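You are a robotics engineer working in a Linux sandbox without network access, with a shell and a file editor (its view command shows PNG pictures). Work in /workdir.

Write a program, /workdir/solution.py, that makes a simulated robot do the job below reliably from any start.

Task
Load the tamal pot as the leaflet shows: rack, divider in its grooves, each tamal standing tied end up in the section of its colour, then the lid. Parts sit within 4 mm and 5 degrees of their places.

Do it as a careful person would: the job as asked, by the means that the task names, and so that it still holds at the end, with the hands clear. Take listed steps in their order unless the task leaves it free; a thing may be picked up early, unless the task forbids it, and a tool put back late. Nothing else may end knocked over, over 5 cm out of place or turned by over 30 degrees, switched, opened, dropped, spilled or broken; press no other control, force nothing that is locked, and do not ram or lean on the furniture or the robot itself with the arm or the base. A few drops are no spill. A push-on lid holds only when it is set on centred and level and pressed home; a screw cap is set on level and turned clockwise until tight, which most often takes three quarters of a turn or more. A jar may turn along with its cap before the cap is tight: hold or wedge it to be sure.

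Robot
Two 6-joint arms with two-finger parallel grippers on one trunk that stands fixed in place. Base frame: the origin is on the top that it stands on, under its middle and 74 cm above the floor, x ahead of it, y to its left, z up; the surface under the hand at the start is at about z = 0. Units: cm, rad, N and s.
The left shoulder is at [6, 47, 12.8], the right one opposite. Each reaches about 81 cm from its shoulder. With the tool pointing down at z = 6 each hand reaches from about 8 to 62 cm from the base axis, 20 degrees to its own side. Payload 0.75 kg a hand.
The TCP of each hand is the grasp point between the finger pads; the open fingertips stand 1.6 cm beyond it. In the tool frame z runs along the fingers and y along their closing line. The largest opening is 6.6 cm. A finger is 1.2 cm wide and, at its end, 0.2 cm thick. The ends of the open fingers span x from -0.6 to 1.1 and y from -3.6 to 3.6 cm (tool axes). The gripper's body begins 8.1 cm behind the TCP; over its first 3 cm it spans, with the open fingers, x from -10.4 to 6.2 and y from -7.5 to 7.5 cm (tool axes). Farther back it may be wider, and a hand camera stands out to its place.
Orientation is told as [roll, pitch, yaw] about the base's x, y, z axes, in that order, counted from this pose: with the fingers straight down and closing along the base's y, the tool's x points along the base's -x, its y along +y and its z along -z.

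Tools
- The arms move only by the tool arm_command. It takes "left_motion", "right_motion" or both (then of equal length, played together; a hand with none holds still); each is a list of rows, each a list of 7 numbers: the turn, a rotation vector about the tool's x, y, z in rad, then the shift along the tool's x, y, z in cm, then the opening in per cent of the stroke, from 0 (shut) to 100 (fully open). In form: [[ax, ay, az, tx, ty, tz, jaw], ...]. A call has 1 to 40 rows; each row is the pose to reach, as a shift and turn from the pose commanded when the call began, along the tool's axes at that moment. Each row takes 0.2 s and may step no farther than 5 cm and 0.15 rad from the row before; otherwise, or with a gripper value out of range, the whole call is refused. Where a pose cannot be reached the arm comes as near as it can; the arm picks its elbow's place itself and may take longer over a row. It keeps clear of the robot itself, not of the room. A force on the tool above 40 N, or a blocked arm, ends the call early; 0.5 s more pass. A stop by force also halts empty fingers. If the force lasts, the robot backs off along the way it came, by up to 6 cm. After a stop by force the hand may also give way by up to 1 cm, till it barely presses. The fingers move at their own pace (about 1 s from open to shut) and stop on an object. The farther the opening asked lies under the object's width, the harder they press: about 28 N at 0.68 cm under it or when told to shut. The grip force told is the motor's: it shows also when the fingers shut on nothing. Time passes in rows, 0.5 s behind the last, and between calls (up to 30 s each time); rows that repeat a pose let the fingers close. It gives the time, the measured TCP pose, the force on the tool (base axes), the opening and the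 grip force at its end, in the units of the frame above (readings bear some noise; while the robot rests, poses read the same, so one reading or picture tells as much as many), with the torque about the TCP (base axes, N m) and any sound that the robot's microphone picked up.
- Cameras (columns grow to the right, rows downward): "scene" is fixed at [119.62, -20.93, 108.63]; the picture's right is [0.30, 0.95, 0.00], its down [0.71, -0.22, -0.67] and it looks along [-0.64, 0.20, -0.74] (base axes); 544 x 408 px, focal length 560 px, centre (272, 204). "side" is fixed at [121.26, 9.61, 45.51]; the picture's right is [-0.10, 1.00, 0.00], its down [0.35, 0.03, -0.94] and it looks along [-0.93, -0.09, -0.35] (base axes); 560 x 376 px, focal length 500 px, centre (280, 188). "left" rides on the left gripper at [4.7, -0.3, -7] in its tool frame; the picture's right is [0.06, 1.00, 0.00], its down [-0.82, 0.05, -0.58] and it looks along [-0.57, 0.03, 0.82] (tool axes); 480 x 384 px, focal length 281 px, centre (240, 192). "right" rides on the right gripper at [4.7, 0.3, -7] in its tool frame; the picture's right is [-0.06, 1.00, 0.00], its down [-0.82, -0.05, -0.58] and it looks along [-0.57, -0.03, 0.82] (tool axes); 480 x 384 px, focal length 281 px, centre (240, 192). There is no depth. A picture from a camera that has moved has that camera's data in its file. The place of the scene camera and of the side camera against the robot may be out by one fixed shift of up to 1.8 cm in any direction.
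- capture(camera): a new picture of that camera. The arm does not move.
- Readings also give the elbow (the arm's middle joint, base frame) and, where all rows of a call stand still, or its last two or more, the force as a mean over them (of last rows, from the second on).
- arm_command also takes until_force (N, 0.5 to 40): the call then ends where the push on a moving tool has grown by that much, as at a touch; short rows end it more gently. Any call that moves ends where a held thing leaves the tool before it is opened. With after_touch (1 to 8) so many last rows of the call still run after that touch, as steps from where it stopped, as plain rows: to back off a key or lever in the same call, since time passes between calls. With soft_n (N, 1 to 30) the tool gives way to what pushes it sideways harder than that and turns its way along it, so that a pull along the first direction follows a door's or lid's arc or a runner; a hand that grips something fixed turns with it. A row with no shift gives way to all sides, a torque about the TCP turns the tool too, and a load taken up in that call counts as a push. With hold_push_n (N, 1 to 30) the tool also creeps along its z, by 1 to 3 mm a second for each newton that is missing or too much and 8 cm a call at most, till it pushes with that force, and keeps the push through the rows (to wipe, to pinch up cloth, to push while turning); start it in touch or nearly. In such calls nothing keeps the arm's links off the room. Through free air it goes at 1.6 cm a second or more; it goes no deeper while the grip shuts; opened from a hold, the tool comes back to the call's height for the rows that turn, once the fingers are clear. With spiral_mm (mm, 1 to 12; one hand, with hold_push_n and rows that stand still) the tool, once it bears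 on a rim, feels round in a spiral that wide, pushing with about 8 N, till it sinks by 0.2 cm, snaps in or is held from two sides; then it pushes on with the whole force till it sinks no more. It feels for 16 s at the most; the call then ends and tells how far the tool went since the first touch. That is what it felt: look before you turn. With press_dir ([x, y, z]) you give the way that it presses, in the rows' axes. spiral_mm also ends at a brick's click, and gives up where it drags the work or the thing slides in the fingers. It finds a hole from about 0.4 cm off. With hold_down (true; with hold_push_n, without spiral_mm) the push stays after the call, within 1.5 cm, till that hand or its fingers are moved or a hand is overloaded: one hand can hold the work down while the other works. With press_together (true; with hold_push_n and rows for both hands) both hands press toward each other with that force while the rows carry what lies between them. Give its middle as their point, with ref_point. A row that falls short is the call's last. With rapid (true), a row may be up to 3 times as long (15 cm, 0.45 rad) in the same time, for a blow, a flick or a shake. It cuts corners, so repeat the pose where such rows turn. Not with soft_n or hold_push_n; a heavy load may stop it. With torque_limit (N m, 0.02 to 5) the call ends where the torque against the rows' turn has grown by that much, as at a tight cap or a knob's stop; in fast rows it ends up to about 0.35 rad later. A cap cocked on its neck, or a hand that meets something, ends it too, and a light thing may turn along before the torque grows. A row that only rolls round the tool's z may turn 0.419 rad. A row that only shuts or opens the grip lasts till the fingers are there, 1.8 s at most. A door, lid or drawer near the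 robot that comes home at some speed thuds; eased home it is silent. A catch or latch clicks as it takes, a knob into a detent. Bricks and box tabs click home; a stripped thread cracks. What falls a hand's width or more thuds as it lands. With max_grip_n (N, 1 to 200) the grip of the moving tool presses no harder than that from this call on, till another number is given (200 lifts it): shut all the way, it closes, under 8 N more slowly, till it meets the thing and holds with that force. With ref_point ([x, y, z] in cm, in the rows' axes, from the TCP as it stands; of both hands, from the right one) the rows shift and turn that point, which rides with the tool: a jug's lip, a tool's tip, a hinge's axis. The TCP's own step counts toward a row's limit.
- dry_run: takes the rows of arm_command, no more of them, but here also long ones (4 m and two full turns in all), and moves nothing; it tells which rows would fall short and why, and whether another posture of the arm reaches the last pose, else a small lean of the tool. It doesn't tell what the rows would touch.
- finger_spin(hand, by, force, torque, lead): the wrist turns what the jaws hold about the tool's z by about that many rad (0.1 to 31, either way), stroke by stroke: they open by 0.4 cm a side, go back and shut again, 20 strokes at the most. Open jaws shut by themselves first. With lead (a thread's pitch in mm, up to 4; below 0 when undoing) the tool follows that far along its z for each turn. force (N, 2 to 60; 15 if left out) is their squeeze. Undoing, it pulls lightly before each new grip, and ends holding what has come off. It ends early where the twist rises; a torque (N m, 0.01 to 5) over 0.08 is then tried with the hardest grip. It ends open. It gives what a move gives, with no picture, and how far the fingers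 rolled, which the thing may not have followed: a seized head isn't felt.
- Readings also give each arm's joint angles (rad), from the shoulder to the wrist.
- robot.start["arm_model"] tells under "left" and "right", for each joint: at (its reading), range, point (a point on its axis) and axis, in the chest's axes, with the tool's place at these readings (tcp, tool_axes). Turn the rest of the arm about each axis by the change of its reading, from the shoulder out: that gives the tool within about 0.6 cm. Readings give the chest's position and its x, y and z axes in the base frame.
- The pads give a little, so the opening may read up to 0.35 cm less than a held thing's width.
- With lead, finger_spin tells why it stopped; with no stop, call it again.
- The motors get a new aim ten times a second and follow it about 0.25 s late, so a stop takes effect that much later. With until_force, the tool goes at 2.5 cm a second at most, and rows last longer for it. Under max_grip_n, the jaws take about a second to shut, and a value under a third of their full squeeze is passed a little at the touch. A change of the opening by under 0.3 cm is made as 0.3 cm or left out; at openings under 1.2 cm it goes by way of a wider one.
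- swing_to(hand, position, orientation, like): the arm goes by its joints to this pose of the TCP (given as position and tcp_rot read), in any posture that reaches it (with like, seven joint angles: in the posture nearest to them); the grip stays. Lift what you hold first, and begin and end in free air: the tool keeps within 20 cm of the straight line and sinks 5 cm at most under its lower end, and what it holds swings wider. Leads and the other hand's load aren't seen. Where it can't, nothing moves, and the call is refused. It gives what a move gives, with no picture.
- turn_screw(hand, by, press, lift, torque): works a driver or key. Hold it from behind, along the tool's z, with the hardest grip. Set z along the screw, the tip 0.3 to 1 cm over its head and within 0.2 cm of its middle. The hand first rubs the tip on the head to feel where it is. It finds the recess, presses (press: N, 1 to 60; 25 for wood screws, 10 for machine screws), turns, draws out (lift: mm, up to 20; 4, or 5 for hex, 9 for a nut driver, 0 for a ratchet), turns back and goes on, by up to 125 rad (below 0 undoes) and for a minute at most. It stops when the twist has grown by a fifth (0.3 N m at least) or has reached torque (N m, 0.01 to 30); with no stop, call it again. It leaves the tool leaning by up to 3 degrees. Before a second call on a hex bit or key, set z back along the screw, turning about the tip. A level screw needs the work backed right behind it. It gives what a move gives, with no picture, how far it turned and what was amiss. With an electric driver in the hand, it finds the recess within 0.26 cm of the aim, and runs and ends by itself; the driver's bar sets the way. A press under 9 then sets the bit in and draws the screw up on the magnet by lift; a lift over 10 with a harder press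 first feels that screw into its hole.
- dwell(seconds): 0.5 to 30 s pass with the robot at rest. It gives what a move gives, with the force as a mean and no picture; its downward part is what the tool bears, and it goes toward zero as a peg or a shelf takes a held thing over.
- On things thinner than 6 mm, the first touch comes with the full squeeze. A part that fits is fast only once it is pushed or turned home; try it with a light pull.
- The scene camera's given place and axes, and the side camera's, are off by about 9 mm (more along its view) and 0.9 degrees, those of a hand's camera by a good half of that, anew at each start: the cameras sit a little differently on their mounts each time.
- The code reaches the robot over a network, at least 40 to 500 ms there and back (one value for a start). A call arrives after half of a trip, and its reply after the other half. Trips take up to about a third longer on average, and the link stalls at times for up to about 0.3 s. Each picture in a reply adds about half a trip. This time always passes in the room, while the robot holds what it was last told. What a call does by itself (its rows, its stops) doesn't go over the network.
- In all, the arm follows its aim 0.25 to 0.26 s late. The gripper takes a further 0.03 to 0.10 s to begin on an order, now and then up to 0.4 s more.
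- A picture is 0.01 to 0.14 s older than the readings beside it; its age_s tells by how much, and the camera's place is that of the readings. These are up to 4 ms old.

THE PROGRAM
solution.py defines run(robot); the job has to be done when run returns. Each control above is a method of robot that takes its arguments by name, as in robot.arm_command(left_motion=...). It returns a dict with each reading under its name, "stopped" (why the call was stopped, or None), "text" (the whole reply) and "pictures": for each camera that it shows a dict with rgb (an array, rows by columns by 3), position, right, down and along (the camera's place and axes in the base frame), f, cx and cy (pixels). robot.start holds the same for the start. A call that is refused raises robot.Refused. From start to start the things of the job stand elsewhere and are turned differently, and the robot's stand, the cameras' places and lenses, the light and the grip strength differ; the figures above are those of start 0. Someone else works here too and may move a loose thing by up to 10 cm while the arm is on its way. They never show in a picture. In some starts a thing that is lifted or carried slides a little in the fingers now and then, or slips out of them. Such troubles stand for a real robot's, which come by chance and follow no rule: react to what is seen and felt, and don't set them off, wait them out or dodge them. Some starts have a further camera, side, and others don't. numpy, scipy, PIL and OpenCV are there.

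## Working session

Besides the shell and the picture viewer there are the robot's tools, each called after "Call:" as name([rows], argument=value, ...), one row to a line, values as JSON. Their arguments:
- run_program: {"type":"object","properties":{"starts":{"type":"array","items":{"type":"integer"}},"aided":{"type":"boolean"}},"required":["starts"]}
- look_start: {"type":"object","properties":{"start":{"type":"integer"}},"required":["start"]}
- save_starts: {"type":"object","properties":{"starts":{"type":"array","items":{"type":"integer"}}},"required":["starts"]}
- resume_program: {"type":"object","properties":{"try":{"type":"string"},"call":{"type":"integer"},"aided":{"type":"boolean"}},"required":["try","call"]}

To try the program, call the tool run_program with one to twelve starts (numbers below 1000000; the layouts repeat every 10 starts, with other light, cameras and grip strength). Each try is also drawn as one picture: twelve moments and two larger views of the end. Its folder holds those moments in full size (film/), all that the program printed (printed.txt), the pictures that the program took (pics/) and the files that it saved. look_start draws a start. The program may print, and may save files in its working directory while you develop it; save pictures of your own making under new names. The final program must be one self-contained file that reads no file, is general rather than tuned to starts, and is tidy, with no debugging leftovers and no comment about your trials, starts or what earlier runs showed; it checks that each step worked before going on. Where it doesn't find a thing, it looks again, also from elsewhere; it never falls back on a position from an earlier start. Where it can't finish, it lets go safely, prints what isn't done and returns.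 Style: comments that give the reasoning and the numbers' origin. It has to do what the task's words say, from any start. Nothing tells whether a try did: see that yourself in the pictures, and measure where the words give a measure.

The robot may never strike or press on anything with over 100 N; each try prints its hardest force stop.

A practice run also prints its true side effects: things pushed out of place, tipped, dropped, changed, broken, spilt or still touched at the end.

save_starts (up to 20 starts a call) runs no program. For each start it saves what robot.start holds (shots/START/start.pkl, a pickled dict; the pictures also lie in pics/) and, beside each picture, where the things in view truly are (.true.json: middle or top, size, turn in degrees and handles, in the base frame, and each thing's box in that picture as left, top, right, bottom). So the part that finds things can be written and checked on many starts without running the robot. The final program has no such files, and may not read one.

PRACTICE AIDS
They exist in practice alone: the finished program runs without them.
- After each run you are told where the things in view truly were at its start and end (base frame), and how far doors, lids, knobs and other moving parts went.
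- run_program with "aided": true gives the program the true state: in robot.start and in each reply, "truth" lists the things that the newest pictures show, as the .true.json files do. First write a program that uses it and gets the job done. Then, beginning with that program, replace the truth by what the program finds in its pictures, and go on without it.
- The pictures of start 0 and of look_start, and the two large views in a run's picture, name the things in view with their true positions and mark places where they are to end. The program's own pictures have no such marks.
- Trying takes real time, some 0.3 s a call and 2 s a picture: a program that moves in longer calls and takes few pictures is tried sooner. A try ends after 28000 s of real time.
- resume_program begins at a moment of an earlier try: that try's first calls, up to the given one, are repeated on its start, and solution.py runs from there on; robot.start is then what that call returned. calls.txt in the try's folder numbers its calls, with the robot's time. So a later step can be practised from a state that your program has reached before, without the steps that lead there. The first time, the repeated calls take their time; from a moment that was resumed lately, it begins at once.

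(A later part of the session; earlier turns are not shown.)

```bash
cd /workdir && cat src/p3_shapes.py
```

```text
# ---------------------------------------------------------------- the things' shapes

# How a piece of outline shows. For the steps, "inside" is the side away from its outward vector.
# The last three are no edges but patches of a husk's colour.
ANY, DARK, BRIGHT, REDDISH, GREENISH, LINE, DOT, GREEN, RED, PINK = range(10)
COLOURS = ("green", "red", "pink")          # the leaflet's order; also anticlockwise round the pot


class Outline:
    """Points of a thing's outline with their tangent, outward vector, kind and the curve they belong to."""

    def __init__(self, curves):
        self.points, self.tangents, self.outward = (
            np.vstack([np.broadcast_to(c[k], c[0].shape) for c in curves]) for k in range(3))
        self.kind = np.concatenate([np.full(len(c[0]), c[3]) for c in curves])
        self.curve = np.concatenate([np.full(len(c[0]), i) for i, c in enumerate(curves)])

    def keep(self, mask):
        for name, value in vars(self).items():
            setattr(self, name, value[mask])
        return self


def ring(radius, z, angles):
    a = np.radians(angles)
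    return np.c_[radius * np.cos(a), radius * np.sin(a), np.full(len(a), z)]


def arc(radius, z, count, out, up, kind, start=0.0, end=360.0):
    """A level arc; its outward vector has the parts out (radial) and up."""
    angles = start + (end - start) * (np.arange(count) + 0.5) / count
    return ring(radius, z, angles), ring(1, 0, angles + 90), ring(out, up, angles), kind


def stroke(a, b, count, outward, kind):
    a, b = np.array(a, float), np.array(b, float)
    return a + (b - a) * (np.arange(count)[:, None] + 0.5) / count, b - a, np.array(outward, float), kind


def dots(points, kind=DOT):
    return np.array(points, float), np.array([1.0, 0, 0]), np.array([0, 1.0, 0]), kind


def flanks(eye, radius, low, high, count, kind):
    """The two sides of an upright cylinder, as seen from the eye."""
    half = np.degrees(np.arccos(min(1.0, radius / norm(eye[:2]))))
    sides = [heading(bearing(eye) + sign * half) for sign in (-1, 1)]
    return [stroke(radius * s + low * UP, radius * s + high * UP, count, s, kind) for s in sides]


def facing(eye, radius):
    """The span of bearings in which the outer side of an upright cylinder faces the eye."""
    half = np.degrees(np.arccos(min(1.0, radius / norm(eye[:2]))))
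    return bearing(eye) - half, bearing(eye) + half


class Thing:
    """A thing of known shape. Its origin is the middle of its foot.

    Its dimensions were measured once from hand-camera pictures; where it stands is never assumed.
    TUBES (radius, bottom, top), DISCS (radius, height) and PLATES (bearing, length, height) lie
    just inside its surface and tell what it hides from view. BULK (x, y, top, radius) lists
    upright cylinders that cover it, for the arms to avoid.
    """
    TUBES = DISCS = PLATES = BULK = ()
    SYMMETRY = 0.0          # the turn after which it looks the same; 0 for a round thing
    SPAN = 7.0              # how far out the marks lie that show its turn
    GIRTH = 6.0             # two things' middles stand at least the sum of this apart
    GROUND = BOARD
    ROUGH = 0.04            # how far its true outline strays from the one drawn here
    SCORE, SHARE = 0.3, 0.45    # the least that a true sighting reaches in the search and in the fit

    def __init__(self, name):
        self.name, self.frame = name, None

    @property
    def pose(self):
        return self.frame.pose

    def hides(self, eye, points):
        ray = points - eye
        hidden = np.zeros(len(points), bool)

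        def cut(s):
            s = np.nan_to_num(s, nan=-1.0, posinf=-1.0, neginf=-1.0)
            return (s > 0) & ((1 - s) * norm(ray) > 0.3), eye + s[:, None] * ray

        with np.errstate(divide="ignore", invalid="ignore"):
            for radius, low, high in self.TUBES:
                a, b = np.sum(ray[:, :2] ** 2, axis=1), ray[:, :2] @ eye[:2]
                root = np.sqrt(b ** 2 - a * (eye[:2] @ eye[:2] - radius ** 2))
                for s in ((-b - root) / a, (-b + root) / a):
                    before, at = cut(s)
                    hidden |= before & (at[:, 2] > low) & (at[:, 2] < high)
            for radius, z in self.DISCS:
                before, at = cut((z - eye[2]) / ray[:, 2])
                hidden |= before & (norm(at[:, :2]) < radius)
            for angle, length, high in self.PLATES:
                along, across = heading(angle), heading(angle + 90)
                before, at = cut(-(eye @ across) / (ray @ across))
                hidden |= before & (at @ along > 0) & (at @ along < length) & (at[:, 2] > 0) & (at[:, 2] < high)
        return hidden


# A step on the way into the pot: the height of the part's foot in the pot's frame, its shift (cm) and
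# tilt (degrees) away from the fingers, the radius of its circling, whether it is counted from the
# rack's post instead of the seat, and whether the cameras check it.
Stage = collections.namedtuple("Stage", "height shift tilt circle on_post watched", defaults=(0, 0, 0, False, True))


class Part(Thing):
    """A thing that goes into the pot, and how it is handled."""
    PINCH = HOLD_YAW = None     # the point between the pads, and the hand's heading, in its own frame
    HOLD_TURNS = range(0, 360, 15)      # turns of that grip which are as good
    LEANS = (15, 25, 35, 45)    # of the hand, the best first
    WIDTH = OPENING = None      # the fingers' gap on it, and on the way there and back
    FORCE = 200.0               # no limit
    HOVER, LIFT = 4.5, 2.5      # straight down onto it from above its top, and straight up with it
    STAGES = ()                 # the first is clear of all in the way, the last just above its seat
    REST = None                 # its foot's height in the pot's frame when it is home
    AIM, PLAY = 0.18, 0.22      # how near to its line it is brought before it sinks, and before the fingers open
    PAD = np.array([0.4, 0.0, 0.4])     # the middle of the pads, in the tool's frame

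    def holds(self):
        """Tool poses in its frame, each with its lean's rank."""
        for turned, (rank, lean) in itertools.product(self.HOLD_TURNS, enumerate(self.LEANS)):
            R = tool_axes(self.HOLD_YAW, lean)
            yield Pose(turn_z(turned)) @ Pose(R, self.PINCH - R @ self.PAD), rank

    def seats(self, yaw):
        """Its right poses in the pot's frame, for a part that now has that yaw there."""
        return [Pose(turn_z(yaw + by), self.REST * UP) for by in (0, -60, 60)]

    def is_home(self, pose):
        """The task allows 4 mm and 5 degrees; a little is left for the measuring error."""
        return norm(pose.t[:2]) < 0.34 and abs(pose.t[2] - self.REST) < 0.3 and pose.tilt < 3


class Pot(Thing):
    """x points to the middle of the green band; the grooves lie midway between the bands."""
    SYMMETRY = 360.0
    HEIGHT, BEAD, BEAD_Z, FLOOR = 11.5, 8.93, 11.44, 0.4
    BAND_R, BAND_LOW, BAND_HIGH, BAND_HALF = 8.49, 9.05, 11.29, 45.1
    TUBES = ((8.65, 0.0, 11.5),)
    BULK = [(*p, 1.0) for p in ring(9.4, 11.6, np.arange(0, 360, 10))] + [(x, y, 10.5, 2) for x in (-2, 2) for y in (-10, 10)]

    def outline(self, eye):
        curves = [arc(self.BEAD, self.BEAD_Z, 60, 1, 0, ANY)]
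        for k, colour in enumerate(COLOURS):
            kind = GREENISH if colour == "green" else REDDISH
            start, end = 120 * k - self.BAND_HALF, 120 * k + self.BAND_HALF
            curves += [arc(self.BAND_R, self.BAND_HIGH, 18, 0, 1, kind, start, end),
                       arc(self.BAND_R, self.BAND_LOW, 18, 0, -1, kind, start, end)]
            for angle, side in ((start, -90), (end, 90)):
                at = self.BAND_R * heading(angle)
                curves.append(stroke(at + (self.BAND_LOW + 0.3) * UP, at + (self.BAND_HIGH - 0.3) * UP, 4,
                                     heading(angle + side), kind))
        outline = Outline(curves)
        # A band shows only from well inside its wall's plane.
        square_on = np.sum(unit(eye - outline.points) * -unit(outline.points * [1, 1, 0]), axis=1) > 0.15
        return outline.keep(square_on | (outline.curve == 0))


class Rack(Part):
    SYMMETRY = 60.0
    DECK, RADIUS, POST, HEIGHT = 2.64, 7.78, 0.4, 12.5
    HOLES = (2.17, 4.19, 6.21)      # rings of 6, 12 and 18
    TUBES, DISCS = ((0.38, 2.6, 12.4),), ((7.6, 2.55),)
    BULK = ((0, 0, DECK, RADIUS), (0, 0, HEIGHT, POST))
    PINCH, HOLD_YAW, WIDTH, OPENING = (0, 0, 11.0), 0, 0.72, 3.2
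    STAGES, REST, PLAY = (Stage(12.8), Stage(6.5), Stage(1.4)), Pot.FLOOR, 0.13

    def outline(self, eye):
        holes = [ring(r, self.DECK, np.arange(0, 360, 60 / (k + 1))) for k, r in enumerate(self.HOLES)]
        return Outline([dots(np.vstack(holes)), arc(self.RADIUS, self.DECK, 30, 1, 0, ANY)]
                       + flanks(eye, self.POST, 6.0, self.HEIGHT - 0.5, 6, ANY))


class Divider(Part):
    """x runs along a vane."""
    SYMMETRY, GIRTH = 120.0, 2.0
    LENGTH, VANE, HUB, HEIGHT = 8.46, 7.4, 0.88, 9.2
    TUBES, PLATES = ((0.8, 0.0, 9.15),), tuple((a, 8.35, 7.3) for a in (0, 120, 240))
    BULK = [(0, 0, HEIGHT, HUB)] + [(*p, 0.6) for r in range(2, 9) for p in ring(r, 7.4, (0, 120, 240))]
    # Flat pads on a vane fix its turn, which the round hub would not.
    PINCH, HOLD_YAW, HOLD_TURNS, LEANS, WIDTH, OPENING = (2.3, 0, 6.7), 180, (0, 120, 240), (25, 30, 20, 35, 15), 0.16, 2.2
    # The hub meets the post at 12.9, the vanes meet the rim at 11.5 and the grooves at 9.95, each with about
    # 1.2 mm of play, which is the arm's own scatter. It circles onto the post and into the grooves. At the
    # rim it dips the two far vanes in first, leans them on the wall, and so brings the near one in.
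    STAGES = (Stage(13.8, -0.04, on_post=True), Stage(12.35, -0.04, circle=0.1, on_post=True),
              Stage(12.2, -0.25, 4, watched=False), Stage(11.25, -0.25, 4), Stage(11.25, 0.3, 4, watched=False),
              Stage(10.7, 0.15), Stage(9.0, circle=0.1), Stage(4.2))
    REST, AIM = Pot.FLOOR + Rack.DECK, 0.09

    def seats(self, yaw):
        return [Pose(turn_z(groove), self.REST * UP) for groove in (60, 180, 300)]

    def is_home(self, pose):
        return super().is_home(pose) and abs(wrap(pose.yaw - 60, 120)) < 3

    def outline(self, eye):
        curves = [dots([self.HEIGHT * UP]), arc(self.HUB, self.HEIGHT, 10, 1, 0, BRIGHT)]
        curves += flanks(eye, self.HUB, self.VANE + 0.2, self.HEIGHT - 0.3, 3, ANY)
        for angle in (0, 120, 240):
            way, across = heading(angle), heading(angle + 90)
            face = 0.1 * across * np.sign(eye @ across)
            tip = self.LENGTH * way
            curves += [stroke(1.2 * way + self.VANE * UP, tip + self.VANE * UP, 12, across, LINE),
                       stroke(tip + 0.3 * UP, tip + (self.VANE - 0.3) * UP, 8, way, ANY),
                       stroke(way + face, tip + face, 8, -UP, ANY)]
        return Outline(curves)


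class Lid(Part):
    FLANGE, FLANGE_Z, FOOT, SHOULDER, SHOULDER_Z = 8.82, 1.17, 8.14, 7.61, 4.08
    KNOB, KNOB_LOW, HEIGHT = 1.48, 6.12, 7.42
    TUBES, DISCS = ((7.8, 1.2, 2.5), (7.5, 2.5, 4.0), (1.2, 6.2, 7.3)), ((7.5, 3.95), (4.0, 5.0), (1.2, 7.3))
    BULK = ((0, 0, SHOULDER_Z + 0.4, FLANGE), (0, 0, 5.4, 5.5), (0, 0, HEIGHT, KNOB))
    PINCH, HOLD_YAW, LEANS, WIDTH, OPENING = (0, 0, 6.8), 0, (25, 35, 45, 50, 55, 60), 2.9, 5.0
    STAGES, REST = (Stage(14.8), Stage(12.2)), Pot.HEIGHT - FLANGE_Z

    def outline(self, eye):
        near = facing(eye, self.KNOB)
        return Outline([arc(self.FLANGE, self.FLANGE_Z, 48, 1, 0, ANY),
                        arc(self.FOOT, self.FLANGE_Z, 48, 1, 0, ANY),
                        arc(self.SHOULDER, self.SHOULDER_Z, 48, 1, 0, ANY),
                        arc(self.KNOB, self.KNOB_LOW, 8, 1, -1, DARK, *near),
                        arc(self.KNOB, self.HEIGHT, 10, 1, 1, DARK, near[1], near[0] + 360)]
                       + flanks(eye, self.KNOB, self.KNOB_LOW + 0.2, self.HEIGHT - 0.2, 3, DARK))


class Tamal(Part):
    """x runs along the wider side. All sections are rounded boxes of the same proportions."""
    SYMMETRY, SPAN, GIRTH, ROUGH, SCORE = 180.0, 0.5, 1.3, 0.09, 0.2
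    HEIGHT, FRILL, TIE, TIE_Z, SLIM = 10.2, 1.24, 0.93, 8.93, np.array([1.0, 0.85, 1.0])
    PROFILE = ((0.0, 1.5), (0.8, 1.66), (2.5, 1.7), (4.5, 1.65), (6.0, 1.6), (7.0, 1.48), (7.6, 1.34), (8.8, 0.87))
    POCKET = 2.0            # how deep it stands in the tray
    TUBES, DISCS = ((1.25, 0.3, 6.8), (0.7, 6.8, 10.0)), ((1.05, 10.1), (1.2, 6.6))
    BULK = ((0, 0, 7.5, 1.7), (0, 0, 10.3, 1.35))
    # It is held by its frill, across the wider side, which leaves room for its neighbours in a row.
    # The fingertips stay above the sloping shoulder, and the force below the 7 N that dent food.
    PINCH, HOLD_YAW, HOLD_TURNS, LEANS = (0, 0, 9.55), 90, (0, 180), (15, 20, 10, 25, 30, 0, 35)
    WIDTH, OPENING, FORCE, HOVER, LIFT = 2.65, 3.8, 4.5, 3.5, 11.5
    STAGES, REST = (Stage(14.6), Stage(4.3)), Divider.REST
    # The leaflet's row of three, from the section's middle line; about 5 mm from each other and the vanes.
    SLOTS = ((4.62, -3.42), (3.9, 0.0), (4.62, 3.42))

    def __init__(self, colour):
        super().__init__(colour + " tamal")
        self.colour, self.kind = colour, GREENISH if colour == "green" else REDDISH
        self.in_tray, self.section, self.slot = True, Pose(turn_z(120 * COLOURS.index(colour))), None
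        # The body's skin as a grid, by height and bearing, from PROFILE's heights and half widths.
        z = np.linspace(0, self.PROFILE[-1][0], 15)[:, None, None]
        section = ring(1, 0, np.arange(0, 360, 12))
        section *= self.SLIM * np.sum(np.abs(section) ** 2.6, axis=1, keepdims=True) ** (-1 / 2.6)
        self.skin = np.interp(z, *np.array(self.PROFILE).T) * section + z * UP
        self.normals = unit(np.cross(np.roll(self.skin, -1, 1) - np.roll(self.skin, 1, 1), np.gradient(self.skin, axis=0)))

    def seats(self, yaw):
        return [self.section @ Pose(turn_z(by), (*self.slot, self.REST)) for by in (0, 180)]

    def is_home(self, pose):
        foot = self.section.inverse()(pose.t)
        return abs(bearing(foot)) < 55 and norm(foot[:2]) < 7.5 and abs(foot[2] - self.REST) < 0.7 and pose.tilt < 6

    def outline(self, eye):
        skin, normals = self.skin, self.normals
        square = np.sum(normals * (eye - skin), axis=-1)
        # The flanks lie where the skin turns away from the eye.
        next_skin, next_normals, next_square = (np.roll(a, -1, 1) for a in (skin, normals, square))
        curves = []
        for crossing in ((square > 0) & (next_square <= 0), (square <= 0) & (next_square > 0)):
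            part = (square[crossing] / (square - next_square)[crossing])[:, None]
            points = skin[crossing] + part * (next_skin - skin)[crossing]
            outward = normals[crossing] + part * (next_normals - normals)[crossing]
            curves.append((points, np.cross(outward, eye - points), outward, self.kind))
        front, near = square[0] > 0.3 * norm(eye), bearing(eye)
        curves.append((skin[0, front], np.cross(normals[0, front], UP), -UP, self.kind))
        for points, *rest in (arc(self.TIE, self.TIE_Z, 6, 0, 1, self.kind, near - 55, near + 55),
                              arc(self.FRILL, self.HEIGHT, 16, 1, 0, self.kind)):
            curves.append((points * self.SLIM, *rest))
        shown = square[2:-2, ::3] > 0.3 * square[2:-2].max(axis=1, keepdims=True).clip(0)
        curves.append(dots(skin[2:-2, ::3][shown][::2], GREEN + COLOURS.index(self.colour)))
        outline = Outline(curves)
        # The frill's edge doesn't show against the tamal's own husk.
        lost = (outline.curve == 4) & self.hides(eye, outline.points + 12 * unit(outline.points - eye))
        return outline.keep(~lost & (outline.points[:, 2] > self.POCKET * self.in_tray - 0.1))


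class Leaflet(Thing):
    """An A3 sheet that leans back from its lower edge; x points out of its face. It is only to be avoided."""
    SYMMETRY, SPAN, GIRTH, GROUND, ROUGH, SCORE = 360.0, 21.0, 0.0, 0.0, 0.6, 0.27
    TOP = np.array([-13.5, 0.0, 26.5])
    # Its drawings are dark ovals: place across and up the sheet, half width, half height.
    DRAWINGS = ([(y, 22.0, 2.5, 3.0) for y in (-15, -5, 5, 15)] + [(y, 13.2, 2.5, 3.0) for y in (-15, -5, 5)]
                + [(-10, 5.0, 3.1, 3.8), (10, 4.7, 3.4, 3.4)])
    BULK = [(-13.5 * k / 5, y, 26.5 * k / 5 + 1.5, 2.5) for k in range(1, 6) for y in range(-21, 22, 3)]

    def outline(self, eye):
        sheet = np.array([[0, 1, 0], unit(self.TOP), [0, 0, 0]])
        left, right = -self.SPAN * sheet[0], self.SPAN * sheet[0]
        curves = [stroke(left + self.TOP, right + self.TOP, 12, self.TOP, BRIGHT)]
        curves += [stroke(end, end + self.TOP, 8, end, BRIGHT) for end in (left, right)]
        points, tangents, outward, _ = arc(1, 0, 6, 1, 0, DARK)
        for across, up, width, height in self.DRAWINGS:
            curves.append(((points * [width, height, 0] + [across, up, 0]) @ sheet, tangents @ sheet, outward @ sheet, DARK))
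        outline = Outline(curves)
        return outline.keep(np.full(len(outline.points), unit(eye) @ np.cross(sheet[0], sheet[1]) > 0.35))


class Fingers(Thing):
    """The fingers' outline in the tool's frame: the hand camera's yardstick for its own seat."""
    # Corners of the finger at +y, with y from its gripping face: the tip's two ends, then points up
    # the edge on the camera's side and up the far edge.
    TIP_NEAR, TIP_FAR, EDGE_NEAR, EDGE_FAR = (0.96, 0.0, 1.5), (-0.02, 0.0, 1.5), (1.61, 1.55, -1.5), (-1.62, 0.44, -2.9)
    TIP_THICK = 0.17

    def __init__(self, hand):
        super().__init__("fingers")
        self.frame = hand

    def corners(self, points, side):
        return (np.array(points, float) + [0, self.frame.gap / 2, 0]) * [1, side, 1]

    def outline(self, eye):
        curves = []
        for side in (-1, 1):
            near, far, up_near, up_far = self.corners([self.TIP_NEAR, self.TIP_FAR, self.EDGE_NEAR, self.EDGE_FAR], side)
            curves += [stroke(near + [0, side * self.TIP_THICK, 0], up_near, 14, (1, 0, 1), DARK),
                       stroke(near, far, 5, (0, -side, 0), DARK), stroke(far, up_far, 14, (0, -side, 0), DARK)]
        return Outline(curves)

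    def solids(self):
        """Convex pieces that cover what the camera sees of the fingers."""
        blade = [self.TIP_NEAR, self.TIP_FAR, (0.96, 0.2, 1.5), (2.1, 2.7, -3.6), (2.1, 0.5, -3.6),
                 (-3.6, 0.9, -8.0), (-3.6, 6.0, -8.0), (0.0, 6.0, -6.0)]
        knuckle = [(x, y, z) for x, z in ((2.75, -3.3), (3.1, -4.6), (0.0, -7.5)) for y in (0.55, 4.0)]
        return [self.corners(piece, side) for piece in (blade, knuckle) for side in (-1, 1)]
```

```bash
cd /workdir && cat src/p4_sight.py
```

```text
# ---------------------------------------------------------------- pictures

def sample(image, at):
    """Bilinear samples at pixel places (..., n, 2)."""
    at = np.asarray(at, np.float32)
    flat = at.reshape(-1, at.shape[-2], 2)
    values = cv2.remap(image, flat[..., 0], flat[..., 1], cv2.INTER_LINEAR, borderMode=cv2.BORDER_REPLICATE)
    return values.reshape(*at.shape[:-1], -1)


def blur(image, sigma):
    return cv2.GaussianBlur(image, (0, 0), sigma)


def step_strength(slope, kind):
    """How much a slope of (grey, blush, warmth) along the outward normal looks like that kind of step."""
    if kind == ANY:
        return norm(slope)
    channel, sign = {DARK: (0, 1), BRIGHT: (0, -1), REDDISH: (1, -1), GREENISH: (1, 1)}[kind]
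    return sign * slope[..., channel]


class Picture:
    # Grey; blush, which is about zero on steel and on wood whatever the light's cast, above zero on
    # red and pink and below on green; and warmth, which tells wood from steel.
    CHANNELS = np.array([[0.33, 0.34, 0.33], [0.85, -1.35, 0.5], [0.7, 0.0, -0.7]], np.float32)
    FAINT = 0.008       # the least slope per pixel that is not grain, with mid grey at 0.5

    def __init__(self, data, camera, fingers=None):
        self.camera, self.fingers = camera, fingers
        self.f, self.centre = data["f"], np.array([data["cx"], data["cy"]]) - 0.5
        self.rgb = data["rgb"].astype(np.float32) / 255
        self.size = np.array(self.rgb.shape[1::-1])
        self.channels = blur(self.rgb @ self.CHANNELS.T, 0.6) * np.float32(0.75 / np.percentile(self.rgb, 90))
        self.maps = {}

    def pixels(self, seen):
        """Pixel places of points in the camera's own frame."""
        return self.f * seen[..., :2] / np.maximum(seen[..., 2:], 0.3) + self.centre

    def project(self, points):
        return self.pixels(self.camera.pose.inverse()(points))

    def clear(self, at, margin=4):
        """Which pixel places lie in the picture and off the fingers."""
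        if "clear" not in self.maps:
            free = np.zeros(self.size[::-1], np.uint8)
            free[1:-1, 1:-1] = 1
            for solid in self.fingers.solids() if self.fingers else ():
                hull = cv2.convexHull(self.pixels(self.camera.local.inverse()(solid)).astype(np.int32))
                cv2.fillConvexPoly(free, hull, 0)
            self.maps["clear"] = cv2.erode(free, np.ones((2 * margin + 1,) * 2, np.uint8)) > 0
        return self.maps["clear"][self.cells(at)]

    def cells(self, at):
        column, row = np.moveaxis(np.clip(np.rint(at), 0, self.size - 1).astype(int), -1, 0)
        return row, column

    def husk(self, kind):
        """From 0 to 1: how much each pixel has that husk's colour. Ratios of channels don't change with shade."""
        if ("husk", kind) not in self.maps:
            logs = np.log(blur(self.rgb, 1.0) + 0.02)
            blush, warmth = logs @ self.CHANNELS[1], logs[..., 0] - logs[..., 2]
            # Typical blush and warmth: green -0.36 and 0.5, red 0.6 and 1.2, pink 0.28 and 0.4, wood 0 and 0.5.
            margin = {GREEN: np.minimum(-0.17 - blush, warmth / 2), RED: np.minimum(blush - 0.25, (warmth - 0.78) / 2),
                      PINK: np.minimum(blush - 0.12, (0.78 - warmth) / 2)}[kind]
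            self.maps["husk", kind] = np.clip(0.5 + margin / 0.12, 0, 1)
        return self.maps["husk", kind]

    def darkness(self, radius):
        """How much darker each pixel is than all that surrounds it at a little over that radius."""
        size = 2 * int(np.ceil(1.3 * radius + 1.5)) + 1
        if ("dark", size) not in self.maps:
            grey = blur(self.channels[..., 0], max(0.5, 0.3 * radius))
            around = cv2.morphologyEx(grey, cv2.MORPH_CLOSE, cv2.getStructuringElement(cv2.MORPH_ELLIPSE, (size, size)))
            self.maps["dark", size] = 1 - grey / (around + 1e-3)
        return self.maps["dark", size]

    def likeness(self, kind, direction, slack):
        """From 0 to 1: an outline of that kind, with its normal in that sixteenth, passes within slack pixels."""
        if kind >= GREEN:
            return self.husk(kind)
        if (kind, direction, slack) not in self.maps:
            if "slopes" not in self.maps:
                soft = blur(self.channels, 0.7)
                self.maps["slopes"] = [cv2.Sobel(soft, -1, *d, scale=0.125) for d in ((1, 0), (0, 1))]
            c, s = heading(direction * 22.5)[:2].astype(np.float32)
            dx, dy = self.maps["slopes"]
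            if kind == DOT:
                match = np.clip(self.darkness(direction) / 0.3, 0, 1)
            elif kind == LINE:
                grey = self.channels[..., 0]
                sides = [cv2.warpAffine(grey, np.float32([[1, 0, k * c], [0, 1, k * s]]), self.size) for k in (-2.5, 2.5)]
                ends = [cv2.warpAffine(grey, np.float32([[1, 0, -k * s], [0, 1, k * c]]), self.size) for k in (-1.5, 1.5)]
                match = np.clip((np.minimum(*ends) - np.maximum(*sides)) / 0.05, 0, 1)
            else:
                across, along = step_strength(c * dx + s * dy, kind), step_strength(c * dy - s * dx, kind)
                match = np.maximum(across, 0) ** 2 / (across ** 2 + 6 * along ** 2 + (1.5 * self.FAINT) ** 2)
            self.maps[kind, direction, slack] = cv2.dilate(match, np.ones((2 * slack + 1,) * 2, np.uint8))
        return self.maps[kind, direction, slack]

    def find_edges(self, at, normals, kinds, reach):
        """For each place, the offset along its normal to the best edge of its kind, and that edge's strength."""
        offsets = np.arange(-reach - 2.5, reach + 2.6, 0.5)
        line = at[:, None] + offsets[None, :, None] * normals[:, None]
        beside = normals[:, None, ::-1] * [1, -1]
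        profile = sum(sample(self.channels, line + k * beside) for k in (-1.5, 0, 1.5)) / 3
        slope = (profile[:, 7:-3] - profile[:, 3:-7]) / 2
        strength = np.zeros(slope.shape[:2])
        for kind in set(kinds):
            if kind == LINE:
                grey = profile[kinds == kind, :, 0]
                middle, left, right = grey[:, 5:-5], grey[:, :-10], grey[:, 10:]
                strength[kinds == kind] = (middle - (left + right) / 2) / 2 * (middle > np.maximum(left, right))
            else:
                strength[kinds == kind] = step_strength(slope[kinds == kind], kind)
        offsets = offsets[6:-6]
        before, peak, after = strength[:, :-2], strength[:, 1:-1], strength[:, 2:]
        # Of several edges, a nearer one may be fainter.
        merit = np.where((peak >= before) & (peak > after), peak, 0) * np.exp(-(offsets / reach) ** 2)
        best = np.arange(len(at)), merit.argmax(axis=1)
        between = 0.25 * (before[best] - after[best]) / np.minimum(before[best] - 2 * peak[best] + after[best], -1e-9)
        return offsets[best[1]] + between, np.where(merit[best] > 0, peak[best], 0)

    def find_dots(self, at, radius):
        """The middle of the dark spot at each place, and how dark it is."""
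        darkness = self.darkness(np.median(radius))
        steps = np.linspace(-1, 1, 11)
        disc = np.array([p for p in itertools.product(steps, steps) if np.hypot(*p) <= 1])
        window = disc * (1.2 * radius + 2)[:, None, None]
        for _ in range(4):
            values = sample(darkness, at[:, None] + window)[..., 0]
            depth = values.max(axis=1)
            weight = np.maximum(values - 0.35 * depth[:, None], 0) + 1e-9
            at = at + np.einsum("nk,nkc->nc", weight, window) / weight.sum(axis=1)[:, None]
        return at, depth


class Sight:
    """Finds things in pictures by their outlines, and feeds what it measures to the belief."""
    HOLE = 0.35         # radius of the rack's holes, and about that of the hub's bore

    def __init__(self, belief, things, arms):
        self.belief, self.things, self.arms = belief, things, arms

    def visible(self, picture, thing, pose):
        """The part of the thing's outline, at that pose, which nothing known hides."""
        eye = picture.camera.pose.t
        outline = thing.outline(pose.inverse()(eye))
        hidden = thing.hides(pose.inverse()(eye), outline.points)
        for other in self.things:
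            if other is not thing:
                into = other.pose.inverse()
                hidden |= other.hides(into(eye), into(pose(outline.points)))
        for arm in self.arms:
            if arm.fingers is not picture.fingers:
                rays, balls = pose(outline.points) - eye, arm.balls(arm.hand.q, arm.hand.gap)
                along = unit(rays) @ (balls[:, :3] - eye).T
                beside = norm(balls[:, :3] - eye) ** 2 - along ** 2
                hidden |= np.any((beside < (0.85 * balls[:, 3]) ** 2) & (along > 0) & (along < norm(rays)[:, None]), axis=1)
        return outline.keep(~hidden)

    @staticmethod
    def drawn(picture, outline, pose):
        """The outline's pixel places, outward normals and depths."""
        seen = picture.camera.pose.inverse() @ pose
        points = seen(outline.points)
        at = picture.pixels(points)
        along = unit(picture.pixels(seen(outline.points + 0.01 * unit(outline.tangents))) - at)
        normals = along[:, ::-1] * [1, -1]
        outward = picture.pixels(seen(outline.points + 0.01 * outline.outward)) - at
        return at, normals * np.where(np.sum(normals * outward, axis=1) < 0, -1, 1)[:, None], points[:, 2]

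    def scores(self, picture, thing, pose, shifts, slack):
        """How well the outline matches at each shift of that pose, from 0 to 1."""
        outline = self.visible(picture, thing, pose)
        if not len(outline.points):
            return np.zeros(len(shifts))
        _, normals, depth = self.drawn(picture, outline, pose)
        slack = max(slack, min(3, int(thing.ROUGH * picture.f / max(np.median(depth), 1))))
        at = picture.project(pose(outline.points)[:, None] + shifts)
        clear = np.ones(at.shape[:2], bool) if thing is picture.fingers else picture.clear(at)
        rows, columns = picture.cells(at)
        directions = np.rint(np.degrees(np.arctan2(normals[:, 1], normals[:, 0])) / 22.5).astype(int)
        directions %= np.where(np.isin(outline.kind, (ANY, LINE)), 8, 16)
        sizes = np.clip(np.rint(self.HOLE * picture.f / np.maximum(depth, 1)), 1, 12).astype(int)
        directions = np.where(outline.kind < DOT, directions, sizes)
        match = np.zeros(clear.shape)
        for kind, direction in set(zip(outline.kind, directions)):
            i = (outline.kind == kind) & (directions == direction)
            match[i] = picture.likeness(kind, direction, slack)[rows[i], columns[i]] * clear[i]
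        # A few points that match by chance must not beat a whole outline.
        edge = outline.kind < GREEN
        score = match[edge].sum(axis=0) / (clear[edge].sum(axis=0) + 0.15 * edge.sum() + 8)
        return score if edge.all() else score * (match[~edge].sum(axis=0) + 0.5) / (clear[~edge].sum(axis=0) + 1)

    def search(self, picture, thing, pose, reach, swing=0.0, coarse=False, taken=()):
        """The best match within reach (cm) and swing (degrees) of a standing pose: (score, pose)."""
        per_pixel = norm(pose.t - picture.camera.pose.t) / picture.f
        while True:
            slack = int(np.clip(np.ceil(reach / per_pixel / 25), 1, 4)) + (coarse and thing.SYMMETRY == 360)
            step = 1.5 * slack * per_pixel
            line = np.arange(-np.ceil(reach / step), np.ceil(reach / step) + 1) * step
            shifts = np.array([(x, y, 0) for x in line for y in line if np.hypot(x, y) <= reach + step])
            turn_step = np.degrees(1.3 * step / thing.SPAN)
            yaws = np.linspace(-swing, swing, 2 * int(np.ceil(swing / turn_step)) + 1)
            poses = [Pose(turn_z(yaw) @ pose.R, pose.t) for yaw in yaws]
            table = np.array([self.scores(picture, thing, p, shifts, slack) for p in poses])
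            for other in taken:
                table[:, norm((pose.t + shifts - other.pose.t)[:, :2]) < thing.GIRTH + other.GIRTH] = 0
            # Slack makes the top flat; its middle is the answer.
            i, j = np.unravel_index(table.argmax(), table.shape)
            near = (table >= 0.97 * table[i, j]) & (norm(shifts - shifts[j]) < 2.5 * step) \
                & (np.abs(np.arange(len(yaws)) - i) <= 2)[:, None]
            rows, columns = np.nonzero(near)
            pose = Pose(turn_z(yaws[rows].mean()) @ pose.R, pose.t + shifts[columns].mean(axis=0))
            if slack == 1 or coarse:
                return table[i, j], pose
            reach, swing = 3 * step, min(swing, 2 * turn_step)

    def scan(self, picture, thing, centre, reach, yaw=0.0, count=3):
        """The best separate matches of a standing thing anywhere within reach of a place, best first."""
        eye = picture.camera.pose.t
        tile = min(reach, 0.11 * norm(centre - eye) + 2)
        line = np.arange(-np.ceil(reach / tile), np.ceil(reach / tile) + 1) * 1.4 * tile
        places = np.array([(centre[0] + x, centre[1] + y, thing.GROUND) for x in line for y in line
                           if np.hypot(x, y) < reach + 0.3 * tile])
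        at = picture.project(places + 4 * UP)
        edge = 0.7 * picture.f * tile / norm(places - eye)[:, None]
        in_view = np.all((at > -edge) & (at < picture.size + edge), axis=1)
        taken = [other for other in self.things if other is not thing]
        found = [self.search(picture, thing, Pose(turn_z(yaw), place), tile, thing.SYMMETRY / 2, True, taken) for place in places[in_view]]
        found = sorted(found, key=lambda match: -match[0])[:2 * count]
        found = [self.search(picture, thing, pose, 0.15 * tile, min(thing.SYMMETRY, 60 / thing.SPAN), taken=taken)
                 for _, pose in found]
        best = []
        for score, pose in sorted(found, key=lambda match: -match[0]):
            if all(norm(pose.t - other.t) > 3 for _, other in best):
                best.append((score, pose))
        return best[:count]

    def measure(self, picture, thing, pose, reach):
        """Pair outline points with what is found within reach (pixels) of them."""
        outline = self.visible(picture, thing, pose)
        at, _, depth = self.drawn(picture, outline.keep(outline.kind < GREEN), pose)
        if thing is picture.fingers:
            outline.keep(np.all((at > 4) & (at < picture.size - 5), axis=1))
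        else:
            outline.keep(picture.clear(at) & (depth > 1))
        at, normals, depth = self.drawn(picture, outline, pose)
        edge, dot = outline.kind != DOT, outline.kind == DOT
        found, good = at.copy(), np.zeros(len(at), bool)
        if edge.any():
            offset, strength = picture.find_edges(at[edge], normals[edge], outline.kind[edge], reach)
            found[edge] += offset[:, None] * normals[edge]
            good[edge] = strength > picture.FAINT
        if dot.any():
            found[dot], darkness = picture.find_dots(at[dot], self.HOLE * picture.f / depth[dot])
            good[dot] = darkness > 0.15
        # A dot is measured twice, along both axes of the picture.
        rows = np.r_[np.flatnonzero(good), np.flatnonzero(good & dot)]
        normals[dot] = [1, 0]
        normals = normals[rows]
        normals[good.sum():] = [0, 1]
        return dict(thing=thing, points=outline.points[rows], found=found[rows], normals=normals,
                    curve=outline.curve[rows], dot=dot[rows], expected=len(at) + dot.sum(),
                    near=np.maximum(1.2, thing.ROUGH * picture.f / depth[rows]))

    def misses(self, picture, pairs):
        """The pixel misses of the pairs, and how each unknown would shrink them."""
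        camera, camera_twists = picture.camera.locate()
        pose, twists = pairs["thing"].frame.locate()
        points = pose(pairs["points"])
        seen = camera.inverse()(points)
        normals = pairs["normals"]
        miss = np.sum((pairs["found"] - picture.pixels(seen)) * normals, axis=1)
        way = np.c_[normals, -np.sum(normals * seen[:, :2], axis=1) / seen[:, 2]] * picture.f / seen[:, 2:]
        way = way @ camera.R.T
        return miss, np.c_[np.cross(points, way), way] @ (twists - camera_twists)

    def fit(self, picture, thing, pose):
        """Update the belief from a thing's outline near that pose.

        Gives the share of the outline that matches, and by how many spreads the belief had to move.
        """
        belief = self.belief
        prior, certainty = belief.x.copy(), np.linalg.inv(belief.P)
        for reach, tolerance in ((5.0, 4.0), (3.0, 1.5), (2.0, 1.0)):
            pairs = self.measure(picture, thing, pose, reach)
            if len(pairs["points"]) < 12:
                return 0.0, 0.0
            for iteration in range(4):
                miss, J = self.misses(picture, pairs)
                # The guess may lie far from the belief, so at first no pair counts as an outlier.
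                trust = np.ones(len(miss)) if reach == 5.0 and iteration == 0 else 1 / (1 + (miss / tolerance) ** 2) ** 2
                weight = trust / np.where(pairs["dot"], 0.4, 0.6) ** 2
                A = certainty + J.T @ (weight[:, None] * J)
                b = certainty @ (prior - belief.x) + J.T @ (weight * miss)
                # Blur shifts a whole edge alike, by some 0.4 pixels: many points on it don't average that out.
                for curve in set(pairs["curve"][~pairs["dot"]]):
                    w = weight * (pairs["curve"] == curve)
                    common = 1 / (w.sum() + 1 / 0.4 ** 2)
                    A -= common * np.outer(w @ J, w @ J)
                    b -= common * (w @ J) * (w @ miss)
                belief.x += np.linalg.solve(A, b)
            pose = thing.pose
        belief.P = np.linalg.inv(A)
        share = np.sum(np.abs(self.misses(picture, pairs)[0]) < pairs["near"]) / (pairs["expected"] + 4)
        return share, np.sqrt((belief.x - prior) @ certainty @ (belief.x - prior))
```

```bash
cd /workdir && cat src/p5_arm.py src/p6_plan.py
```

```text
# ---------------------------------------------------------------- the arms

def eased(count):
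    """Steps from just above 0 to 1 that start and stop gently."""
    return (1 - np.cos(np.pi * np.arange(1, count + 1) / count)) / 2


class Arm:
    """Leads a hand to true poses, making up for its joints' friction and droop."""
    FRICTION = np.array([4.8, 10.0, 7.0, 2.5, 3.0, 4.0]) / 1000    # rad by which a moving joint trails its aim
    DROOP = np.array([0, 0.33, 0.3, 0.2, 0.2, 0]) / 1000           # rad per cm of lever
    STROKE, ROW = 6.6, 0.2
    # Balls (x, y, z, radius) in the tool's frame that cover a finger, with y from its gripping face,
    # and the rest of the hand: rail, camera, bracket and motors.
    FINGER = np.array([(0.45, 0.0, 1.1, 0.5), (0.35, 0.1, 0.2, 0.8), (0.3, 0.45, -1.2, 1.15), (0.3, 1.3, -3.4, 1.9),
                       (0, 2.4, -6.0, 2.8)])
    PALM = np.array([(0, -5.5, -9.8, 2.3), (0, 0, -10.0, 3.0), (0, 5.5, -9.8, 2.3), (4.6, 0, -8.3, 1.8),
                     (-7.6, 0, -10.3, 3.0), (-4.0, 0, -12.0, 3.0), (0, 0, -14.5, 3.6)])

    def __init__(self, robot, belief, side):
        self.robot, self.side = robot, side
        self.hand = Hand(belief, robot.start, side)
        self.chain, self.fingers = self.hand.chain, Fingers(self.hand)
        self.opening, self.bias = self.hand.gap, np.zeros(6)
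        self.aim = self.reply = self.load = None

    @property
    def pose(self):
        return self.hand.pose

    def balls(self, q, gap):
        """Balls that cover the whole arm at these motor angles."""
        tool, joints, _ = self.chain.forward(q + self.hand.errors(q))
        finger = self.FINGER + [0, gap / 2, 0, 0]
        hand = np.vstack([finger, finger * [1, -1, 1, 1], self.PALM])
        links = np.vstack([np.linspace(joints[1], joints[2], 8), np.linspace(joints[2], joints[4], 8)[1:]])
        return np.vstack([np.c_[tool(hand[:, :3]), hand[:, 3]], np.c_[links, np.full(len(links), 3.4)]])

    def slack(self, pose):
        """How far the arm is from full stretch."""
        return self.chain.length - norm(pose(self.chain.wrist) - self.chain.shoulder)

    def reach(self, pose):
        """Motor angles for a pose, with the elbow up and the wrist bent down; or None."""
        if self.slack(pose) < 0.5:
            return None
        waist = -bearing(pose(self.chain.wrist) - self.chain.shoulder)
        roll = np.clip(wrap(waist + bearing(pose.R[:, 1]) - 90), -165, 165)
        return self.hand.angles_for(pose, np.radians([waist, 0, 80, 0, 85, roll]))

    def start(self):
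        """Rows count from the commanded pose, which no reading tells; a short swing up or inward sets it."""
        here = self.chain.forward(self.hand.q)[0]
        inward = unit((self.chain.shoulder - here.t) * [1, 1, 0])
        for up, pull in ((1.5, 0), (1, 2), (0, 2), (1, -2), (0, 0), (-1, 1)):
            aim = here.shifted(up * UP + pull * inward)
            try:
                self.reply = self.robot.swing_to(
                    hand=self.side, position=aim.t.tolist(), like=np.insert(self.hand.q, 2, 0.0).tolist(),
                    orientation=Rotation.from_matrix(aim.R @ FINGERS_DOWN).as_euler("xyz").tolist())
            except self.robot.Refused:
                continue
            self.aim = aim
            self.hand.read(self.reply)
            return
        self.aim = here

    def play(self, aims, openings=None, **options):
        """Send joint aims as rows; with none, only the fingers move."""
        poses = [self.chain.forward(q)[0] for q in aims] if aims is not None else [self.aim] * len(openings)
        openings = [self.opening] * len(poses) if openings is None else openings
        for first in range(0, len(poses), 40):
            steps = [self.aim.inverse() @ pose for pose in poses[first:first + 40]]
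            rows = [np.r_[turn_vector(step.R), step.t, min(100.0, 100 * opening / self.STROKE)].tolist()
                    for step, opening in zip(steps, openings[first:])]
            self.reply = self.robot.arm_command(**{self.side + "_motion": rows}, **options)
            self.hand.read(self.reply)
            if self.reply["stopped"]:
                self.aim = tool_reading(self.reply, self.side)
                raise Failed(f"the {self.side} arm was {self.reply['stopped'].split(';')[0]}")
            self.aim = poses[first + len(steps) - 1]

    def route(self, start, q, goal, speed=18.0):
        """Motor angles, a row apart, along a straight line on which the hand turns about the upright; or None."""
        swing = wrap(bearing(goal.R[:, 1]) - bearing(start.R[:, 1]))
        for yaw in (swing, swing - 360 * np.sign(swing)) if abs(swing) > 20 else (swing,):
            end = Pose(turn_z(-yaw) @ goal.R, goal.t)
            # A row may turn 0.15 rad; easing in and out makes the fastest row 1.6 times the mean.
            turning = np.hypot(np.radians(yaw), norm(turn_vector(start.R.T @ end.R)))
            count = int(np.ceil(1.6 * max(norm(goal.t - start.t) / (speed * self.ROW), turning / 0.115, 0.1)))
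            angles = [q]
            for part in eased(count):
                pose = start.toward(end, part)
                next_q = self.hand.angles_for(Pose(turn_z(yaw * part) @ pose.R, pose.t), angles[-1])
                if next_q is None or np.abs(next_q - angles[-1]).max() > 0.45:
                    break
                angles.append(next_q)
            else:
                return np.array(angles[1:])
        return None

    def swing(self, q, goal):
        """Motor angles, a row apart, that take each joint straight to its goal; or None."""
        end = self.reach(goal)
        if end is None:
            return None
        count = int(np.ceil(np.abs(end - q) @ [1.6, 1.6, 1.2, 1, 1, 1] / 0.085)) + 1
        return q + (end - q) * eased(count)[:, None]

    def drive(self, angles, learn=True, **options):
        """Run through motor angles. Each aim leads its joint by the friction, and lets off at the end."""
        before = q = self.hand.q
        lead, aims = np.zeros(6), []
        for target in angles:
            lead = np.clip(lead + 6 * (target - q), -self.FRICTION, self.FRICTION)
            rest = target + self.bias - self.DROOP * self.hand.levers(target)
            aims.append(rest + lead)
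            q = target
        self.play(aims + [aims[-1]] * 2 + [rest], **options)
        if learn:
            # A joint that was pushed shows where its friction band lies; the arm's tremor allows only half a step.
            pushed = np.abs(lead) > 0.6 * self.FRICTION
            self.bias += np.clip(q - self.hand.q, -0.02, 0.02) * np.where(pushed, 0.5, 0.2)

    def move(self, *goals, speed=18.0, **options):
        start, q, legs = self.pose, self.hand.q, []
        for goal in goals:
            legs.append(self.route(start, q, goal, speed))
            if legs[-1] is None:
                raise Failed(f"the {self.side} arm can't reach {goal.t.round(1)}")
            start, q = goal, legs[-1][-1]
        self.drive(np.vstack(legs), **options)

    def settle(self, goal, point=(0, 0, 0), within=0.1, tries=8):
        """Correct until a point of the tool's frame is that near its place, seen from above."""
        for _ in range(tries):
            miss = goal(point) - self.pose(point)
            askew = np.degrees(norm(turn_vector(goal.R @ self.pose.R.T)))
            if norm(miss[:2]) < within and abs(miss[2]) < 2.5 * within and askew < 0.5:
                return True
            self.move(goal, speed=5.0)
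        return False

    def grip(self, opening, force=200.0):
        self.opening = opening
        self.play(None, [opening] * 3, max_grip_n=force)
        return self.hand.gap

    def look(self):
        data = self.robot.capture(camera=self.side)["pictures"][self.side]
        self.hand.follow(camera_reading(data) @ self.hand.mount.inverse(), self.hand.q)
        return Picture(data, self.hand.camera, self.fingers)


# ---------------------------------------------------------------- where the arms may go

class Planner:
    """Chooses grips, viewpoints and ways by how much room they leave."""
    TRUNK = np.array([(0, 0, 9, 6.0), (-1, 0, 35, 3.5), (-5, 0, 99, 3.5)])    # upright cylinders, like a thing's BULK

    def __init__(self, things, arms):
        self.things, self.arms = things, arms

    def surroundings(self, arm, ignore=None, other_arm=True):
        """The cylinders (x, y, top, radius) and balls (x, y, z, radius) that an arm must avoid."""
        carried = [each.load for each in self.arms]
        cylinders = [self.TRUNK]
        for thing in self.things:
            if thing is not ignore and thing not in carried:
                bulk = np.array(thing.BULK)
                cylinders.append(np.c_[thing.pose(bulk[:, :3]), bulk[:, 3]])
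        other = self.arms[arm is self.arms[0]]
        return np.vstack(cylinders), other.balls(other.hand.q, other.hand.gap) if other_arm else np.zeros((0, 4))

    @staticmethod
    def room(arm, q, gap, surroundings, load=None):
        """The free distance round each ball of the arm and each disc under its load."""
        cylinders, others = surroundings
        balls = arm.balls(q, gap)
        parts = np.c_[balls, np.zeros(len(balls))]
        if load:
            bulk = np.array(load.BULK)
            pose = arm.chain.forward(q + arm.hand.errors(q))[0] @ load.frame.local
            parts = np.vstack([parts, np.c_[pose(bulk[:, :3] * [1, 1, 0]), np.zeros(len(bulk)), bulk[:, 3]]])
        beside = norm(parts[:, None, :2] - cylinders[:, :2]) - cylinders[:, 3] - parts[:, 4:]
        above = parts[:, 2:3] - cylinders[:, 2]
        free = np.minimum(np.maximum(beside, above), 0) + np.hypot(np.maximum(beside, 0), np.maximum(above, 0))
        # The other arm's true place is less sure than a thing's, and the robot itself wants a berth there.
        between = norm(parts[:, None, :3] - others[:, :3]) - others[:, 3] - parts[:, 4:] - 2.0
        return np.c_[free, between, parts[:, 2] - BOARD].min(axis=1) - parts[:, 3]

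    def risk(self, arm, pose, gap, surroundings):
        """Grows as a pose comes near things, full stretch or a joint's end; infinite if it can't be taken."""
        q = arm.reach(pose)
        if q is None:
            return np.inf
        room = self.room(arm, q, gap, surroundings)
        ends = np.minimum(q - arm.chain.low, arm.chain.high - q)
        if room.min() < 0 or ends.min() < 0.02:
            return np.inf
        return np.exp(-room).sum() + 3 * np.exp(-arm.slack(pose)) + 3 * np.exp(-ends / 0.07).sum()

    def stance(self, part, pot):
        """The best way to carry a part: (risk, arm, the tool's pose on the part, the part's in the pot)."""
        best = (np.inf, None, None, None)
        start, vessel = part.pose, pot.pose
        yaw = (vessel.inverse() @ start).yaw
        for arm in self.arms:
            around = self.surroundings(arm, part, other_arm=False)
            for hold, rank in part.holds():
                pick = start @ hold
                fetching = 0.1 * rank + self.risk(arm, pick, part.OPENING, around)
                if fetching < best[0]:
                    fetching += self.risk(arm, pick.shifted(max(part.HOVER, part.LIFT) * UP), part.OPENING, around)
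                for seat in part.seats(yaw):
                    risk = fetching + abs(wrap(seat.yaw - yaw)) / 90 * isinstance(part, (Rack, Lid))
                    for rise in (part.STAGES[0].height - part.REST, 0):
                        if risk < best[0]:
                            risk += self.risk(arm, (vessel @ seat @ hold).shifted(rise * UP), part.OPENING, around)
                    if risk < best[0]:
                        best = (risk, arm, hold, seat)
        return best

    def viewpoint(self, arm, target, distance, lean=0, aside=0, keep_off=None):
        """A pose from which the hand's camera sees the target just above the fingertips, or None.

        The hand leans about that much, and heads that far aside of straight away from its shoulder.
        It keeps off the given balls instead of the other arm's present ones.
        """
        cylinders, others = self.surroundings(arm)
        around = cylinders, others if keep_off is None else keep_off
        best, mount = (np.inf, None), arm.hand.mount
        for turned, leaning, farther in itertools.product(range(-75, 76, 15), range(-10, 51, 10), (0, 4, 8, -4)):
            cost = abs(turned - aside) / 45 + abs(leaning - lean) / 25 + abs(farther) / 8
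            if cost < best[0]:
                R = tool_axes(bearing(target - arm.chain.shoulder) + turned, leaning)
                pose = Pose(R, target - R @ (mount.t + (distance + farther) * mount.R @ unit(np.array([0, -0.15, 1]))))
                # Looking needs no close quarters, and the arm may not be calibrated yet.
                grown = [a + [0, 0, 1.5 * (a is cylinders), 1.5] for a in around]
                cost += self.risk(arm, pose, arm.STROKE, grown)
                if cost < best[0]:
                    best = (cost, pose)
        return best[1]

    def way(self, arm, goal, speed):
        """Motor angles for the shortest way to a pose that leaves 2 cm, or else the roomiest one."""
        start, around, gap = arm.pose, self.surroundings(arm), max(arm.hand.gap, arm.opening)
        best = (-np.inf, None)
        for rise, pull, bend in [(None, 0, 0)] + list(itertools.product((0, 4, 9, 15), (0, 7, 14, -7), (0, 1))):
            stops = [goal]
            if rise is not None:
                # Up, across and down; a hand near full stretch has to draw in as it rises.
                top = max(start.t[2], goal.t[2]) + rise
                stops = [self.raised(arm, end, top, pull) for end in (start, goal)] + stops
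            if any(stop is None for stop in stops) or (bend and arm.load):
                continue
            here, legs = start, [arm.hand.q[None]]
            for i, stop in enumerate(stops):
                leg = arm.swing(legs[-1][-1], stop) if bend and i == 1 else arm.route(here, legs[-1][-1], stop, speed)
                if leg is None:
                    break
                here = stop
                legs.append(leg)
            else:
                angles = np.vstack(legs)
                room = np.array([self.room(arm, q, gap, around, arm.load) for q in angles])
                # No part needs more room on the way than it has at an end.
                spare = (room - np.minimum(2.0, np.minimum(room[0], room[-1]) - 0.3)).min()
                if spare >= 0:
                    return angles[1:]
                if room.min() > min(0.5, room[0].min()) - 0.2 and spare > best[0]:
                    best = (spare, angles[1:])
        if best[1] is None:
            raise Failed(f"the {arm.side} arm finds no free way")
        return best[1]

    @staticmethod
    def raised(arm, pose, top, pull):
        """That pose at another height, drawn toward the shoulder by pull at least and as far as its reach demands."""
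        inward = unit((arm.chain.shoulder - pose.t) * [1, 1, 0])
        for more in range(0, 21, 2):
            stop = pose.shifted((top - pose.t[2]) * UP + (pull + more) * inward)
            if arm.slack(stop) > min(1.5, arm.slack(pose)) - 0.01:
                return stop
        return None
```

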